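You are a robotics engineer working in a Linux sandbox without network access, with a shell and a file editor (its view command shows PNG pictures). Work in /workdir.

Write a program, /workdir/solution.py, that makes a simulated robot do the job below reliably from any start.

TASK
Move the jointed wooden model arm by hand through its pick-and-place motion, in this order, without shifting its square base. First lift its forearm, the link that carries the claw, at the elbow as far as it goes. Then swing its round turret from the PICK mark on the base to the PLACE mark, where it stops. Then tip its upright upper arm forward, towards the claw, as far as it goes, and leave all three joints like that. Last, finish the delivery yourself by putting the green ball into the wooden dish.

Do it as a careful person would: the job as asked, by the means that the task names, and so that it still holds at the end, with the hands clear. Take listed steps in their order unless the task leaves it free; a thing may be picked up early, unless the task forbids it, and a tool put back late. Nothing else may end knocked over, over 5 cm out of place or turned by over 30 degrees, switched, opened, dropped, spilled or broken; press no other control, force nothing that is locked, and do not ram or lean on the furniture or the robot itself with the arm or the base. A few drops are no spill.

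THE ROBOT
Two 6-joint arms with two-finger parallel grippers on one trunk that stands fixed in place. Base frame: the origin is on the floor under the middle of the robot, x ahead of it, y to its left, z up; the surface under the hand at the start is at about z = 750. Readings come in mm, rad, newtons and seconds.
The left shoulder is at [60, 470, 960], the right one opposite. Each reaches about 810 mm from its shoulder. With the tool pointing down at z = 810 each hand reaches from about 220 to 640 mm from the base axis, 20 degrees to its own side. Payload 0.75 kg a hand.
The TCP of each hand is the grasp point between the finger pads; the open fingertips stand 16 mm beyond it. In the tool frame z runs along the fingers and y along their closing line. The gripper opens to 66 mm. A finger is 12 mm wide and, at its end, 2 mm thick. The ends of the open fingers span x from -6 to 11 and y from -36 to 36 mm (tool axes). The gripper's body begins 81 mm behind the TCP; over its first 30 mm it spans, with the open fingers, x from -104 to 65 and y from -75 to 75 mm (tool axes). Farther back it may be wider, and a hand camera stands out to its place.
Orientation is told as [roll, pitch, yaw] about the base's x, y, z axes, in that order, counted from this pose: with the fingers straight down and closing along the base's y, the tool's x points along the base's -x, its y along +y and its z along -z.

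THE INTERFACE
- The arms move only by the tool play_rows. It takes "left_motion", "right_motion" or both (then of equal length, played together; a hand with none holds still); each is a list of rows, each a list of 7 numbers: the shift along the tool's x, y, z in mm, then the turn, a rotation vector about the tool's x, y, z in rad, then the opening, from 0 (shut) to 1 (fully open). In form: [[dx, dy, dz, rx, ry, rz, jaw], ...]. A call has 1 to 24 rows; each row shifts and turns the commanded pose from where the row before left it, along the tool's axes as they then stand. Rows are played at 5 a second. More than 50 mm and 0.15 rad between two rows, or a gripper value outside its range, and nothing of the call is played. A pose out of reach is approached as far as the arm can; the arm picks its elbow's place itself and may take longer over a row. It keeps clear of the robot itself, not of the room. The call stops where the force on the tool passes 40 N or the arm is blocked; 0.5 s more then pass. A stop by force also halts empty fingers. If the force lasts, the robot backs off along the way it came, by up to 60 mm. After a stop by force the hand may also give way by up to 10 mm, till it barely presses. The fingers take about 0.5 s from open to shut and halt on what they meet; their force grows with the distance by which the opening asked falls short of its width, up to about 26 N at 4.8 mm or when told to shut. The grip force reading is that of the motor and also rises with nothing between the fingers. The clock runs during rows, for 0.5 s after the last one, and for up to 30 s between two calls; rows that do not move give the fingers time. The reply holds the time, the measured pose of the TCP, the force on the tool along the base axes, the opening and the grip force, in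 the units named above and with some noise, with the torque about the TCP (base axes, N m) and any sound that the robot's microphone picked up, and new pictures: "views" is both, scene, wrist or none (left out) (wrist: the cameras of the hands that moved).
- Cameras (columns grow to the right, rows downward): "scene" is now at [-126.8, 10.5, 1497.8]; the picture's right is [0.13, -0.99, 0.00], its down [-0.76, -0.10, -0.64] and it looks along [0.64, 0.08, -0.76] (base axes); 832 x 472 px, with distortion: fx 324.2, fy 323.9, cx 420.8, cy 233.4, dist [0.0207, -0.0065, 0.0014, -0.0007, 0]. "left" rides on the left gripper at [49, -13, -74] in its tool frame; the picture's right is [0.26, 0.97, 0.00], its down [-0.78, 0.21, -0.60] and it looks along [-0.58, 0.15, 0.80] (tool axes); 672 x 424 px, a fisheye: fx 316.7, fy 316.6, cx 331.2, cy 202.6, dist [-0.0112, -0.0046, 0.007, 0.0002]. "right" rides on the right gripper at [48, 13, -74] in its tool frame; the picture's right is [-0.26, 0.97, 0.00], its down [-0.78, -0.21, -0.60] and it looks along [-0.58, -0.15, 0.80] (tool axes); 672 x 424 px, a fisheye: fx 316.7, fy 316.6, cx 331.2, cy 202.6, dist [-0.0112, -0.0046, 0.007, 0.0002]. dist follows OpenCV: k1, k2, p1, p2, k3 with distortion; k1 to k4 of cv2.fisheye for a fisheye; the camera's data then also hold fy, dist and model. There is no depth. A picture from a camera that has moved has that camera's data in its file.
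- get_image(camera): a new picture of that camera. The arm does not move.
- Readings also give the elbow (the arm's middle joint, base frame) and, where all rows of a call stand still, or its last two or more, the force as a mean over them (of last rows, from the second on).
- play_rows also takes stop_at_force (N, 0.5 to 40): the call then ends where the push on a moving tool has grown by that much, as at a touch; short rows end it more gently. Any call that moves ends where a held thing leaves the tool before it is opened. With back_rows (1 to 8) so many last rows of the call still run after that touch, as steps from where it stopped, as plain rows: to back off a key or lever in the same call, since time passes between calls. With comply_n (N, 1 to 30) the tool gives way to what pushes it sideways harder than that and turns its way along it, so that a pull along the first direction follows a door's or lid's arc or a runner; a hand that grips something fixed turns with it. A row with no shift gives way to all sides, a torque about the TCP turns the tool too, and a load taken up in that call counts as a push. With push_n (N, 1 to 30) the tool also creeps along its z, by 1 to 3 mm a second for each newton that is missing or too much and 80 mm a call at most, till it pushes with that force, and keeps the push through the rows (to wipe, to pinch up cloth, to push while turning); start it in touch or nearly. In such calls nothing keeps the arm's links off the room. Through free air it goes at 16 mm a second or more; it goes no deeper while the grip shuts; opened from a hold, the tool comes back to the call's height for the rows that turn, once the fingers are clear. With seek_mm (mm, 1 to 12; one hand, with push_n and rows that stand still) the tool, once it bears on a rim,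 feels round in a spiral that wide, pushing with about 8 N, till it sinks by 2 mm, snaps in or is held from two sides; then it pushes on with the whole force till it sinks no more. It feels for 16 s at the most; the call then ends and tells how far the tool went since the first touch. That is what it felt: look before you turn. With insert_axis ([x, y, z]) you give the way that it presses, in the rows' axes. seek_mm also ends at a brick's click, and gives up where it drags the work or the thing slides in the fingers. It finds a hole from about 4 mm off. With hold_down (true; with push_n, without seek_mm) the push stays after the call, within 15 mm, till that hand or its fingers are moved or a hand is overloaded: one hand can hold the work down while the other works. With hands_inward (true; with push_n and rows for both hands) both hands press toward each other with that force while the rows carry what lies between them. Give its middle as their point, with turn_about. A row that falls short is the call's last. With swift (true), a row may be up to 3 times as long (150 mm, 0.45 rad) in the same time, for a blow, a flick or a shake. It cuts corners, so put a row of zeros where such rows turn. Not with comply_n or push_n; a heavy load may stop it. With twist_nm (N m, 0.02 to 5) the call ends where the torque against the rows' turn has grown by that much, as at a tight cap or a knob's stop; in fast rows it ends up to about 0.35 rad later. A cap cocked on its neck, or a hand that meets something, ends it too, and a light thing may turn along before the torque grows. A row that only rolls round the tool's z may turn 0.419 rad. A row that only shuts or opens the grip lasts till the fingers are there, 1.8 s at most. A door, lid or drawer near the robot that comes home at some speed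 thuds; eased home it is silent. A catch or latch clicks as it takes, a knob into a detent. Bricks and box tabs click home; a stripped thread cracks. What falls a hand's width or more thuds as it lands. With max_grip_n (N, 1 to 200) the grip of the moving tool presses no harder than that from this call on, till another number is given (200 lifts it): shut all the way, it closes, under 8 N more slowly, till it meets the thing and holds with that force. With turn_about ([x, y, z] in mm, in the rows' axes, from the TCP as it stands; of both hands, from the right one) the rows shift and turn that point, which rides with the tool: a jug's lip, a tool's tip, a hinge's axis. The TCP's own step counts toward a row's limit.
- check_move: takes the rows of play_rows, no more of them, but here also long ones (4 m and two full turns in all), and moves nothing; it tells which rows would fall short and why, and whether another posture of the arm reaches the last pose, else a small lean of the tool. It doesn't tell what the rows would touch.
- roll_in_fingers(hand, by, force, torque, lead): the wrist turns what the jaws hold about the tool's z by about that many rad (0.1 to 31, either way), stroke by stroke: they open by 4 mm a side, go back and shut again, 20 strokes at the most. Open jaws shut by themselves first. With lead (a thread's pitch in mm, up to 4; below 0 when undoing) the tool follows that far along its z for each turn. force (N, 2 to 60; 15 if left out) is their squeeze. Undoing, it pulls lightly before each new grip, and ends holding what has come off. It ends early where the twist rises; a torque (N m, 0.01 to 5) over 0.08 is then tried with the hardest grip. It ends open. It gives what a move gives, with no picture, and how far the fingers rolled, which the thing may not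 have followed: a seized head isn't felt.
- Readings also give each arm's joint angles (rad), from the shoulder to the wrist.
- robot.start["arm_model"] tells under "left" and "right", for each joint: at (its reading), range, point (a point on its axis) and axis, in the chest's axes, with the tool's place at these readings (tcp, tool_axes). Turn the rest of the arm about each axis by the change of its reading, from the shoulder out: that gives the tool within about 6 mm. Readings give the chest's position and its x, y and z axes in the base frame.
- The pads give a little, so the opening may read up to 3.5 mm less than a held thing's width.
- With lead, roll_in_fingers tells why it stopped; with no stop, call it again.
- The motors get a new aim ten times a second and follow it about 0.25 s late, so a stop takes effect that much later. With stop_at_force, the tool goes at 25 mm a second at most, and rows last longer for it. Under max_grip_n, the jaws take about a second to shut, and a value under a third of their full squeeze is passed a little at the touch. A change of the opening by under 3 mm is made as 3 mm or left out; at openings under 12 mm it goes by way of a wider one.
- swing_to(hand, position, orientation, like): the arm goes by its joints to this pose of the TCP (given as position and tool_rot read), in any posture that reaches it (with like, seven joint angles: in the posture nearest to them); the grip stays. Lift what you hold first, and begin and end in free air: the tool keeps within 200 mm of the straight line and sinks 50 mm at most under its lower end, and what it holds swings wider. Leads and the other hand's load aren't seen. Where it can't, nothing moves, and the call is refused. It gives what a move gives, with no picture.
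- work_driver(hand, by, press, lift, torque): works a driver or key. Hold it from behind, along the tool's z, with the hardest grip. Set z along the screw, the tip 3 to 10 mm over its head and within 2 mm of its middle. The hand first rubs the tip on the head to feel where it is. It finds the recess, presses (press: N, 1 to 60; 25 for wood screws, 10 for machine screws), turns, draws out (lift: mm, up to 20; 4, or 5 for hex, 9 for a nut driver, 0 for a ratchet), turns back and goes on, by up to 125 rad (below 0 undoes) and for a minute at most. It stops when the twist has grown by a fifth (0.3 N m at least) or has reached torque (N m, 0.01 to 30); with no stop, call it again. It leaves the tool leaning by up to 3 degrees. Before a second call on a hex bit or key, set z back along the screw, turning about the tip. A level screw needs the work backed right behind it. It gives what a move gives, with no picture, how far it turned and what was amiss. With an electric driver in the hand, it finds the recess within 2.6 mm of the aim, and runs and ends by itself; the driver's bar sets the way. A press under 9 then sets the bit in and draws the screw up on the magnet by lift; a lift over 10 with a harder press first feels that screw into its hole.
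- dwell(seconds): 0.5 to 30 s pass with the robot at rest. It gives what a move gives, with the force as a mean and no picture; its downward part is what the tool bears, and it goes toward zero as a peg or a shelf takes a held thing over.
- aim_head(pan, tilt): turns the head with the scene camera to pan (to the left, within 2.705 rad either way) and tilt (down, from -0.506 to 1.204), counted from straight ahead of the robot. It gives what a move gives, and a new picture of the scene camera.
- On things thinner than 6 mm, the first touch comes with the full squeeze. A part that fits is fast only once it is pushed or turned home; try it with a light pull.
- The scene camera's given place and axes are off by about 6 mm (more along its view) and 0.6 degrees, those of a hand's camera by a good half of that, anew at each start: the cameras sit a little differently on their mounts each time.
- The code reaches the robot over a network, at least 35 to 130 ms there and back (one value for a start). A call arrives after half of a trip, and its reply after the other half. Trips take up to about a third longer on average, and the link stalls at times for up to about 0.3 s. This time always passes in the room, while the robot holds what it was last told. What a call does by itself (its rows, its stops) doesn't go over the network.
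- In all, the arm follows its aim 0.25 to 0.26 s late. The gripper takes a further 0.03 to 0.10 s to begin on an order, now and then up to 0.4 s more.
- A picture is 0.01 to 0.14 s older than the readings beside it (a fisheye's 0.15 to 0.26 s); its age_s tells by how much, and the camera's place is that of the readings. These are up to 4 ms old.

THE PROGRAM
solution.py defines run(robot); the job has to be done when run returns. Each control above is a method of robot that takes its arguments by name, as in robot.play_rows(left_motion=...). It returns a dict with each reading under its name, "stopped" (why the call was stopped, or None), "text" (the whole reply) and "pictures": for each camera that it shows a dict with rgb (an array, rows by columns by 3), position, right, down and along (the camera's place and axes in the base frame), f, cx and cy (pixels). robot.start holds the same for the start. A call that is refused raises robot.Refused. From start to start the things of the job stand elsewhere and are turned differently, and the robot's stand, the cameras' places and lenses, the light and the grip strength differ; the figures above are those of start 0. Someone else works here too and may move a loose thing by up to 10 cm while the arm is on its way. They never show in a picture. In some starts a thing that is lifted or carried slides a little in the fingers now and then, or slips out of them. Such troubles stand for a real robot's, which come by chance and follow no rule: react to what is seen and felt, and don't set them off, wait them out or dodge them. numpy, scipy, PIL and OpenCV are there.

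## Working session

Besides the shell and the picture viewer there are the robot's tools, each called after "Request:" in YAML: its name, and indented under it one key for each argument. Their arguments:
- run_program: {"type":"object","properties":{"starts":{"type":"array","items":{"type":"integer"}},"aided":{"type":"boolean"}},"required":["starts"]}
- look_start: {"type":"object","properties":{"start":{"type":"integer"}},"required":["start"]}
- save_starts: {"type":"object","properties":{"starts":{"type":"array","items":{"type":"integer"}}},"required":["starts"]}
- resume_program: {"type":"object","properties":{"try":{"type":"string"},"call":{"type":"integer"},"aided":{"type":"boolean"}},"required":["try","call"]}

Start 0 reads:
time: 0.0
left_position: [303.4, 182.9, 1118.4]
left_tool_rot: [0.008, 0.007, -0.001]
left_wrist_force: [-1.2, 0.7, -0.5]
left_wrist_torque: [-0.03, 0.04, 0.01]
left_finger_gap: 66.0
left_grasp_force: 0.0
left_joint angles: [0.867, 0.087, 0.0, 1.265, 0.002, 1.799, 0.864]
left_elbow: [114.9, 405.0, 1253.8]
right_position: [278.1, -83.4, 1085.7]
right_tool_rot: [-0.012, 0.005, 0.0]
right_wrist_force: [-0.4, 0.8, 0.2]
right_wrist_torque: [0.03, 0.05, 0.0]
right_finger_gap: 66.0
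right_grasp_force: 0.1
right_joint angles: [1.058, 0.326, 0.0, 1.042, 0.0, 1.787, 1.056]
right_elbow: [134.9, -337.1, 1225.0]
chest position: [-0.1, 0.1, 959.9]
chest axes: [[1.0, -0.0002, 0.0], [0.0002, 1.0, 0.0], [0.0, 0.0, 1.0]]
head pan, tilt: [0.129, 0.871]
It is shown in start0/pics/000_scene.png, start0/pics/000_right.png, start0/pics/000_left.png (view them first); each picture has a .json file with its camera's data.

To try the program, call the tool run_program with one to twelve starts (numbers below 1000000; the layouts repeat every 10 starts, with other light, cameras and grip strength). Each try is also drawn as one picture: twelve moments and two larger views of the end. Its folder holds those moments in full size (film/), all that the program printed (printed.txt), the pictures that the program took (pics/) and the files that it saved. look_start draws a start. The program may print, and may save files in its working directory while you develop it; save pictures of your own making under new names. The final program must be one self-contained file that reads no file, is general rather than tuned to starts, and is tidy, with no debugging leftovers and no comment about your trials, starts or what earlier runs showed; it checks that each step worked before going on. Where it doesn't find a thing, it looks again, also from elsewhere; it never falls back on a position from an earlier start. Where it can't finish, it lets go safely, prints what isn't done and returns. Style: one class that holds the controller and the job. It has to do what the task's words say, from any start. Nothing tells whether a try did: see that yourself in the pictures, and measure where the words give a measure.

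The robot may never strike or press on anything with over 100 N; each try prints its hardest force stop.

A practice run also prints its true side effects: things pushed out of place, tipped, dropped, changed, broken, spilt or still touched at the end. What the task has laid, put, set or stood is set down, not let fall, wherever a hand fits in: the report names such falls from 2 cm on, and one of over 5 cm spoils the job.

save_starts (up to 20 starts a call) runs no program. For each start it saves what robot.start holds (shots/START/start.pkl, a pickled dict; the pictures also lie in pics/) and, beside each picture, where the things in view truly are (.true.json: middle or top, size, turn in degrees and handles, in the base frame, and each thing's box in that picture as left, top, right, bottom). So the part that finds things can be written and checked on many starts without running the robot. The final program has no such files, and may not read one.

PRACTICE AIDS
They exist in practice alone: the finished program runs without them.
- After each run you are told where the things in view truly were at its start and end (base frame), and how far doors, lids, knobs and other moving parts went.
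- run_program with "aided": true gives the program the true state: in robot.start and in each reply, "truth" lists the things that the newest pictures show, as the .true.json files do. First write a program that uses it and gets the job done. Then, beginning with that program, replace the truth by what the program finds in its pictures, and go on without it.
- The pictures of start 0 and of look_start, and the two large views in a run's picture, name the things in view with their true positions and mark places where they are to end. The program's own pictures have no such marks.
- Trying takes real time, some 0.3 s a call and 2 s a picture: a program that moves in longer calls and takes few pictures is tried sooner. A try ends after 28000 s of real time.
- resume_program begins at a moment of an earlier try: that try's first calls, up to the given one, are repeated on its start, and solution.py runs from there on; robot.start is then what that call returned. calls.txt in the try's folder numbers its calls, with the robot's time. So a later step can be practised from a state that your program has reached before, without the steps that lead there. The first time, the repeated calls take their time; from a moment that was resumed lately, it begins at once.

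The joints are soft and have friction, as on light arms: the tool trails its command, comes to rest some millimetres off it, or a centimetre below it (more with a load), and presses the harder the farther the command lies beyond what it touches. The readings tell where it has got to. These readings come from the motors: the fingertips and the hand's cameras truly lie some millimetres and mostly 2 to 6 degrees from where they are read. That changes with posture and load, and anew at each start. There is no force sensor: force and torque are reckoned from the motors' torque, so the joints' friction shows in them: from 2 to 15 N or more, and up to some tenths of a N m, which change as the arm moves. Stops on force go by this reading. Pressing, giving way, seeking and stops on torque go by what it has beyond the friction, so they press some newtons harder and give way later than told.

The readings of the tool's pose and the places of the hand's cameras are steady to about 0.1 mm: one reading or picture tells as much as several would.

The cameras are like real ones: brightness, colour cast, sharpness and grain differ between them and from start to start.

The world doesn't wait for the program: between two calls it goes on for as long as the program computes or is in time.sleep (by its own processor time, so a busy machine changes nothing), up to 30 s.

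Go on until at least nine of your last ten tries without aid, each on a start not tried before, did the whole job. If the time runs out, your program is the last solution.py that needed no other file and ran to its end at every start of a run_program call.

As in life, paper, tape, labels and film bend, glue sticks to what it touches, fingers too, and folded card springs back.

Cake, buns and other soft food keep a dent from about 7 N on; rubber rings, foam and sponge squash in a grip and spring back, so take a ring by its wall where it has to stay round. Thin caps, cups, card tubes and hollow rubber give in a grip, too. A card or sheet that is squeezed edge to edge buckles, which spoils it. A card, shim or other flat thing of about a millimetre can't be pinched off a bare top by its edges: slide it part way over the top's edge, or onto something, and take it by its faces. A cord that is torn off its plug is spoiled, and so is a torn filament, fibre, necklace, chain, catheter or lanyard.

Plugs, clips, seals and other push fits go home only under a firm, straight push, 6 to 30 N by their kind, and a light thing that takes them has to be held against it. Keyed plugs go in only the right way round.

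```bash
cd /workdir; ls -laR . | head -60; cat start0/pics/*.json; nproc; python3 -c "import cv2, scipy, numpy; print(cv2.__version__, scipy.__version__, numpy.__version__)"
```

```text
.:
total 16
drwxr-xr-x  4 agent agent 4096 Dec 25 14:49 .
drwxr-xr-x 22 root  root  4096 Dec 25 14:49 ..
drwxr-xr-x  2 agent agent 4096 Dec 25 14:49 pics
drwxr-xr-x  3 agent agent 4096 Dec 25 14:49 start0

./pics:
total 8
drwxr-xr-x 2 agent agent 4096 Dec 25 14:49 .
drwxr-xr-x 4 agent agent 4096 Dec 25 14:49 ..

./start0:
total 12
drwxr-xr-x 3 agent agent 4096 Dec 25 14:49 .
drwxr-xr-x 4 agent agent 4096 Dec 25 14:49 ..
drwxr-xr-x 2 agent agent 4096 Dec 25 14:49 pics

./start0/pics:
total 1352
drwxr-xr-x 2 agent agent   4096 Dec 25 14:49 .
drwxr-xr-x 3 agent agent   4096 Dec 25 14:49 ..
-rw-r--r-- 1 agent agent    271 Jan  1  1970 000_left.json
-rw-r--r-- 1 agent agent 391925 Jan  1  1970 000_left.png
-rw-r--r-- 1 agent agent    274 Jan  1  1970 000_right.json
-rw-r--r-- 1 agent agent 442385 Jan  1  1970 000_right.png
-rw-r--r-- 1 agent agent    273 Jan  1  1970 000_scene.json
-rw-r--r-- 1 agent agent 522477 Jan  1  1970 000_scene.png
{"position": [254.0, 169.9, 1192.5], "right": [-0.2533, 0.9673, 0.0103], "down": [0.7811, 0.1982, 0.5922], "along": [0.5708, 0.158, -0.8057], "f": 316.7, "cx": 331.2, "cy": 202.6, "fy": 316.6, "dist": [-0.0112, -0.0046, 0.007, 0.0002], "model": "fisheye", "age_s": 0.209}{"position": [230.6, -69.9, 1159.3], "right": [0.2554, 0.9667, -0.0129], "down": [0.7796, -0.1982, 0.5941], "along": [0.5718, -0.1618, -0.8043], "f": 316.7, "cx": 331.2, "cy": 202.6, "fy": 316.6, "dist": [-0.0112, -0.0046, 0.007, 0.0002], "model": "fisheye", "age_s": 0.236}{"position": [-126.8, 10.5, 1497.8], "right": [0.1292, -0.9916, 0.0], "down": [-0.7583, -0.0988, -0.6444], "along": [0.639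, 0.0833, -0.7647], "f": 324.2, "cx": 420.8, "cy": 233.4, "fy": 323.9, "dist": [0.0207, -0.0065, 0.0014, -0.0007, 0], "model": "radial", "age_s": 0.04}2
4.12.0 1.16.1 2.3.5
```

View /workdir/start0/pics/000_scene.png

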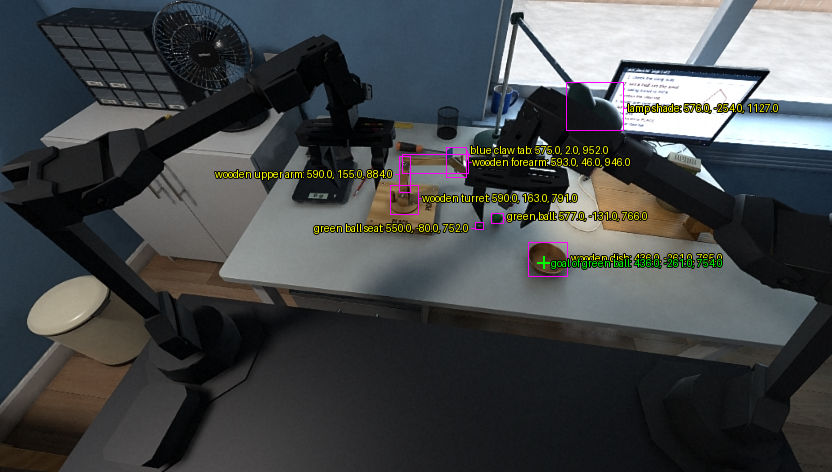

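View /workdir/start0/pics/000_right.png

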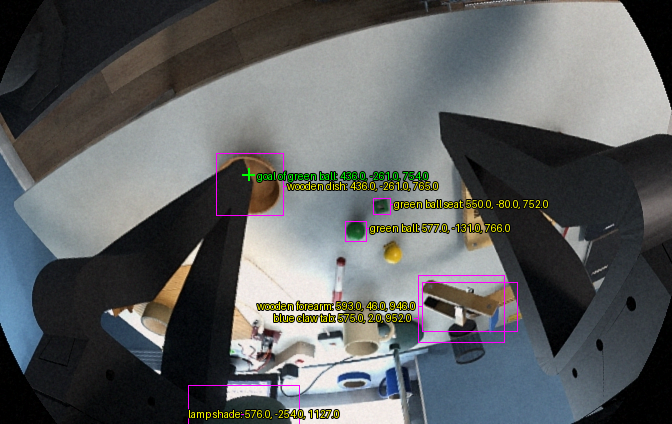

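View /workdir/start0/pics/000_left.png

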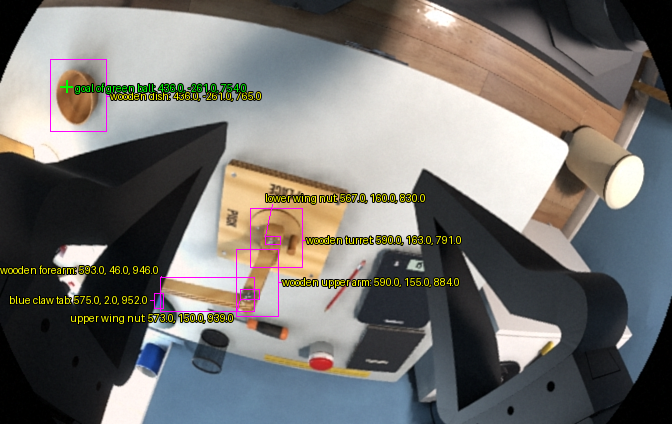

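Request:
save_starts:
  starts: [0,1,2,3,4,5,6,7,8,9,10,11,12,13,14,15,16,17,18,19]

```text
shots/0: start.pkl, pics/000_scene.true.json, pics/000_right.true.json, pics/000_left.true.json
shots/1: start.pkl, pics/000_scene.true.json, pics/000_right.true.json, pics/000_left.true.json
shots/2: start.pkl, pics/000_scene.true.json, pics/000_right.true.json, pics/000_left.true.json
shots/3: start.pkl, pics/000_scene.true.json, pics/000_right.true.json, pics/000_left.true.json
shots/4: start.pkl, pics/000_scene.true.json, pics/000_right.true.json, pics/000_left.true.json
shots/5: start.pkl, pics/000_scene.true.json, pics/000_right.true.json, pics/000_left.true.json
shots/6: start.pkl, pics/000_scene.true.json, pics/000_right.true.json, pics/000_left.true.json
shots/7: start.pkl, pics/000_scene.true.json, pics/000_right.true.json, pics/000_left.true.json
shots/8: start.pkl, pics/000_scene.true.json, pics/000_right.true.json, pics/000_left.true.json
shots/9: start.pkl, pics/000_scene.true.json, pics/000_right.true.json, pics/000_left.true.json
shots/10: start.pkl, pics/000_scene.true.json, pics/000_right.true.json, pics/000_left.true.json
shots/11: start.pkl, pics/000_scene.true.json, pics/000_right.true.json, pics/000_left.true.json
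shots/12: start.pkl, pics/000_scene.true.json, pics/000_right.true.json, pics/000_left.true.json
shots/13: start.pkl, pics/000_scene.true.json, pics/000_right.true.json, pics/000_left.true.json
shots/14: start.pkl, pics/000_scene.true.json, pics/000_right.true.json, pics/000_left.true.json
shots/15: start.pkl, pics/000_scene.true.json, pics/000_right.true.json, pics/000_left.true.json
shots/16: start.pkl, pics/000_scene.true.json, pics/000_right.true.json, pics/000_left.true.json
shots/17: start.pkl, pics/000_scene.true.json, pics/000_right.true.json, pics/000_left.true.json
shots/18: start.pkl, pics/000_scene.true.json, pics/000_right.true.json, pics/000_left.true.json
shots/19: start.pkl, pics/000_scene.true.json, pics/000_right.true.json, pics/000_left.true.json
```

```bash
cd /workdir; ls shots/0/pics; cat shots/0/pics/000_scene.true.json; echo; cat shots/0/pics/000_left.true.json; echo; python3 -c "
import pickle
d=pickle.load(open('shots/0/start.pkl','rb'))
for k,v in d.items():
    if k=='pictures':
        for c,p in v.items(): print(c,{a:(b if a!='rgb' else b.shape) for a,b in p.items()})
    else: print(k,repr(v))
"
```

```text
000_left.json
000_left.png
000_left.true.json
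000_right.json
000_right.png
000_right.true.json
000_scene.json
000_scene.png
000_scene.true.json
{"time_s": 0.0, "things": [{"name": "wooden forearm", "centre": [593.0, 46.0, 946.0], "handles": [[590.0, 79.0, 948.0]], "moves": "turns", "axis": [-1.0, 0.0, 0.0], "pivot": [590.0, 150.0, 939.0], "now": 21.9, "shut_open": [0.0, 50.0], "box": [402, 154, 468, 173]}, {"name": "wooden turret", "centre": [590.0, 163.0, 791.0], "handles": [[590.0, 194.0, 806.0]], "moves": "turns", "axis": [0.0, 0.0, -1.0], "pivot": [590.0, 160.0, 777.0], "now": 0.0, "shut_open": [0.0, 90.0], "box": [390, 185, 418, 214]}, {"name": "wooden upper arm", "centre": [590.0, 155.0, 884.0], "handles": [[590.0, 154.0, 895.0]], "moves": "turns", "axis": [-1.0, 0.0, 0.0], "pivot": [590.0, 160.0, 830.0], "now": 25.0, "shut_open": [0.0, 25.0], "box": [399, 156, 410, 192]}, {"name": "green ball", "centre": [577.0, -131.0, 766.0], "size": [33.0, 33.0, 33.0], "yaw": 47.0, "tilt": 0, "foot_top_z": [750.0, 783.0], "box": [491, 213, 503, 223]}, {"name": "wooden dish", "top": [436.0, -261.0, 754.0], "size": [56.0, 56.0], "yaw": 152.0}, {"name": "upper wing nut", "centre": [573.0, 150.0, 939.0], "handles": [[570.0, 150.0, 939.0]], "moves": "turns", "axis": [1.0, 0.0, 0.0], "pivot": [577.0, 150.0, 939.0], "now": -0.0, "shut_open": [0.0, -180.0]}, {"name": "blue claw tab", "centre": [575.0, 2.0, 952.0], "handles": [[595.0, 33.0, 981.0]], "moves": "turns", "axis": [0.0, 0.68, -0.73], "pivot": [570.0, 0.0, 949.0], "now": -6.0, "shut_open": [-6.0, 16.0], "box": [446, 147, 466, 177]}, {"name": "lamp shade", "centre": [576.0, -254.0, 1127.0], "handles": [[567.0, -233.0, 1155.0]], "moves": "turns", "axis": [-0.93, -0.37, 0.0], "pivot": [561.0, -217.0, 1177.0], "now": -0.0, "shut_open": [0.0, -35.0], "box": [566, 82, 623, 130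]}, {"name": "lower wing nut", "centre": [567.0, 160.0, 830.0], "handles": [[564.0, 160.0, 830.0]], "moves": "turns", "axis": [1.0, 0.0, 0.0], "pivot": [571.0, 160.0, 830.0], "now": 0.0, "shut_open": [0.0, -180.0]}, {"name": "wooden dish", "centre": [436.0, -261.0, 765.0], "size": [104.0, 104.0, 29.0], "yaw": 152.0, "tilt": 0, "foot_top_z": [750.0, 779.0], "box": [528, 242, 567, 276]}, {"name": "green ball seat", "centre": [550.0, -80.0, 752.0], "size": [23.0, 23.0, 4.0], "yaw": -90.0, "tilt": 0, "foot_top_z": [750.0, 754.0], "box": [475, 222, 483, 229]}]}
{"time_s": 0.0, "things": [{"name": "wooden forearm", "centre": [593.0, 46.0, 946.0], "handles": [[590.0, 79.0, 948.0]], "moves": "turns", "axis": [-1.0, 0.0, 0.0], "pivot": [590.0, 150.0, 939.0], "now": 21.9, "shut_open": [0.0, 50.0], "box": [160, 277, 254, 311]}, {"name": "wooden turret", "centre": [590.0, 163.0, 791.0], "handles": [[590.0, 194.0, 806.0]], "moves": "turns", "axis": [0.0, 0.0, -1.0], "pivot": [590.0, 160.0, 777.0], "now": 0.0, "shut_open": [0.0, 90.0], "box": [250, 208, 302, 267]}, {"name": "wooden upper arm", "centre": [590.0, 155.0, 884.0], "handles": [[590.0, 154.0, 895.0]], "moves": "turns", "axis": [-1.0, 0.0, 0.0], "pivot": [590.0, 160.0, 830.0], "now": 25.0, "shut_open": [0.0, 25.0], "box": [236, 249, 278, 316]}, {"name": "green ball", "centre": [577.0, -131.0, 766.0], "size": [33.0, 33.0, 33.0], "yaw": 47.0, "tilt": 0, "foot_top_z": [750.0, 783.0]}, {"name": "wooden dish", "top": [436.0, -261.0, 754.0], "size": [56.0, 56.0], "yaw": 152.0}, {"name": "upper wing nut", "centre": [573.0, 150.0, 939.0], "handles": [[570.0, 150.0, 939.0]], "moves": "turns", "axis": [1.0, 0.0, 0.0], "pivot": [577.0, 150.0, 939.0], "now": -0.0, "shut_open": [0.0, -180.0], "box": [240, 289, 259, 299]}, {"name": "blue claw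 tab", "centre": [575.0, 2.0, 952.0], "handles": [[595.0, 33.0, 981.0]], "moves": "turns", "axis": [0.0, 0.68, -0.73], "pivot": [570.0, 0.0, 949.0], "now": -6.0, "shut_open": [-6.0, 16.0], "box": [154, 293, 163, 308]}, {"name": "lamp shade", "centre": [576.0, -254.0, 1127.0], "handles": [[567.0, -233.0, 1155.0]], "moves": "turns", "axis": [-0.93, -0.37, 0.0], "pivot": [561.0, -217.0, 1177.0], "now": -0.0, "shut_open": [0.0, -35.0]}, {"name": "lower wing nut", "centre": [567.0, 160.0, 830.0], "handles": [[564.0, 160.0, 830.0]], "moves": "turns", "axis": [1.0, 0.0, 0.0], "pivot": [571.0, 160.0, 830.0], "now": 0.0, "shut_open": [0.0, -180.0], "box": [265, 236, 280, 244]}, {"name": "wooden dish", "centre": [436.0, -261.0, 765.0], "size": [104.0, 104.0, 29.0], "yaw": 152.0, "tilt": 0, "foot_top_z": [750.0, 779.0], "box": [50, 59, 106, 131]}, {"name": "green ball seat", "centre": [550.0, -80.0, 752.0], "size": [23.0, 23.0, 4.0], "yaw": -90.0, "tilt": 0, "foot_top_z": [750.0, 754.0]}]}
stopped None
text 'time: 0.0\nleft_position: [303.4, 182.9, 1118.4]\nleft_tool_rot: [0.008, 0.007, -0.001]\nleft_wrist_force: [-1.2, 0.7, -0.5]\nleft_wrist_torque: [-0.03, 0.04, 0.01]\nleft_finger_gap: 66.0\nleft_grasp_force: 0.0\nleft_joint angles: [0.867, 0.087, 0.0, 1.265, 0.002, 1.799, 0.864]\nleft_elbow: [114.9, 405.0, 1253.8]\nright_position: [278.1, -83.4, 1085.7]\nright_tool_rot: [-0.012, 0.005, 0.0]\nright_wrist_force: [-0.4, 0.8, 0.2]\nright_wrist_torque: [0.03, 0.05, 0.0]\nright_finger_gap: 66.0\nright_grasp_force: 0.1\nright_joint angles: [1.058, 0.326, 0.0, 1.042, 0.0, 1.787, 1.056]\nright_elbow: [134.9, -337.1, 1225.0]\nchest position: [-0.1, 0.1, 959.9]\nchest axes: [[1.0, -0.0002, 0.0], [0.0002, 1.0, 0.0], [0.0, 0.0, 1.0]]\nhead pan, tilt: [0.129, 0.871]'
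time 0.0
left_position [303.4, 182.9, 1118.4]
left_tool_rot [0.008, 0.007, -0.001]
left_wrist_force [-1.2, 0.7, -0.5]
left_wrist_torque [-0.03, 0.04, 0.01]
left_finger_gap 66.0
left_grasp_force 0.0
left_joint angles [0.867, 0.087, 0.0, 1.265, 0.002, 1.799, 0.864]
left_elbow [114.9, 405.0, 1253.8]
right_position [278.1, -83.4, 1085.7]
right_tool_rot [-0.012, 0.005, 0.0]
right_wrist_force [-0.4, 0.8, 0.2]
right_wrist_torque [0.03, 0.05, 0.0]
right_finger_gap 66.0
right_grasp_force 0.1
right_joint angles [1.058, 0.326, 0.0, 1.042, 0.0, 1.787, 1.056]
right_elbow [134.9, -337.1, 1225.0]
chest position [-0.1, 0.1, 959.9]
chest axes [[1.0, -0.0002, 0.0], [0.0002, 1.0, 0.0], [0.0, 0.0, 1.0]]
head pan, tilt [0.129, 0.871]
scene {'position': array([-126.8,   10.5, 1497.8]), 'right': array([ 0.1292, -0.9916,  0.    ]), 'down': array([-0.7583, -0.0988, -0.6444]), 'along': array([ 0.639 ,  0.0833, -0.7647]), 'f': 324.2, 'cx': 420.8, 'cy': 233.4, 'fy': 323.9, 'dist': array([ 0.0207, -0.0065,  0.0014, -0.0007,  0.    ]), 'model': 'radial', 'age_s': 0.04, 'rgb': (472, 832, 3)}
right {'position': array([ 230.6,  -69.9, 1159.3]), 'right': array([ 0.2554,  0.9667, -0.0129]), 'down': array([ 0.7796, -0.1982,  0.5941]), 'along': array([ 0.5718, -0.1618, -0.8043]), 'f': 316.7, 'cx': 331.2, 'cy': 202.6, 'fy': 316.6, 'dist': array([-0.0112, -0.0046,  0.007 ,  0.0002]), 'model': 'fisheye', 'age_s': 0.236, 'rgb': (424, 672, 3)}
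left {'position': array([ 254. ,  169.9, 1192.5]), 'right': array([-0.2533,  0.9673,  0.0103]), 'down': array([0.7811, 0.1982, 0.5922]), 'along': array([ 0.5708,  0.158 , -0.8057]), 'f': 316.7, 'cx': 331.2, 'cy': 202.6, 'fy': 316.6, 'dist': array([-0.0112, -0.0046,  0.007 ,  0.0002]), 'model': 'fisheye', 'age_s': 0.209, 'rgb': (424, 672, 3)}
arm_model {'left': {'at': [0.86725, 0.08762, 0.0, 1.26554, 0.00105, 1.79996, 0.86446], 'range': [[-3.05433, 3.05433], [-1.81514, 1.22173], [0.0, 0.0], [0.03491, 3.10669], [-3.05433, 3.05433], [-1.8326, 2.19911], [-3.05433, 3.05433]], 'point': [[60.0, 470.0, -48.0], [60.0, 470.0, 0.0], [60.0, 470.0, 0.0], [115.4, 404.7, 293.6], [241.7, 255.8, 336.8], [304.9, 181.3, 358.4], [304.0, 182.2, 253.6]], 'axis': [[0.0, 0.0, -1.0], [0.7626, 0.6469, 0.0], [0.0, 0.0, 0.0], [0.7626, 0.6469, 0.0], [-0.6316, 0.7446, -0.2158], [0.7628, 0.6467, -0.001], [0.0084, -0.0083, 0.9999]], 'slides': [False, False, False, False, False, False, False], 'tcp': [303.3, 183.0, 158.6], 'tool_axes': [[-1.0, 0.0023, 0.0076], [0.0024, 1.0, 0.0082], [-0.0076, 0.0083, -0.9999]]}, 'right': {'at': [1.05715, 0.32707, 0.0, 1.04144, 0.0, 1.78687, 1.05575], 'range': [[-3.05433, 3.05433], [-1.81514, 1.22173], [0.0, 0.0], [0.03491, 3.10669], [-3.05433, 3.05433], [-1.8326, 2.19911], [-3.05433, 3.05433]], 'point': [[60.0, -470.0, -48.1], [60.0, -470.0, 0.0], [60.0, -470.0, 0.0], [135.1, -336.9, 265.0], [231.3, -166.3, 305.2], [279.5, -81.0, 325.3], [278.8, -82.2, 220.5]], 'axis': [[0.0, 0.0, 1.0], [-0.8709, 0.4914, 0.0], [0.0, 0.0, 0.0], [-0.8709, 0.4914, 0.0], [0.4814, 0.8532, 0.201], [-0.8709, 0.4914, 0.0], [-0.0067, -0.012, -0.9999]], 'slides': [False, False, False, False, False, False, False], 'tcp': [278.2, -83.4, 125.5], 'tool_axes': [[-1.0, -0.0006, 0.0059], [-0.0007, 0.9999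, -0.012], [-0.0059, -0.012, -0.9999]]}}
```

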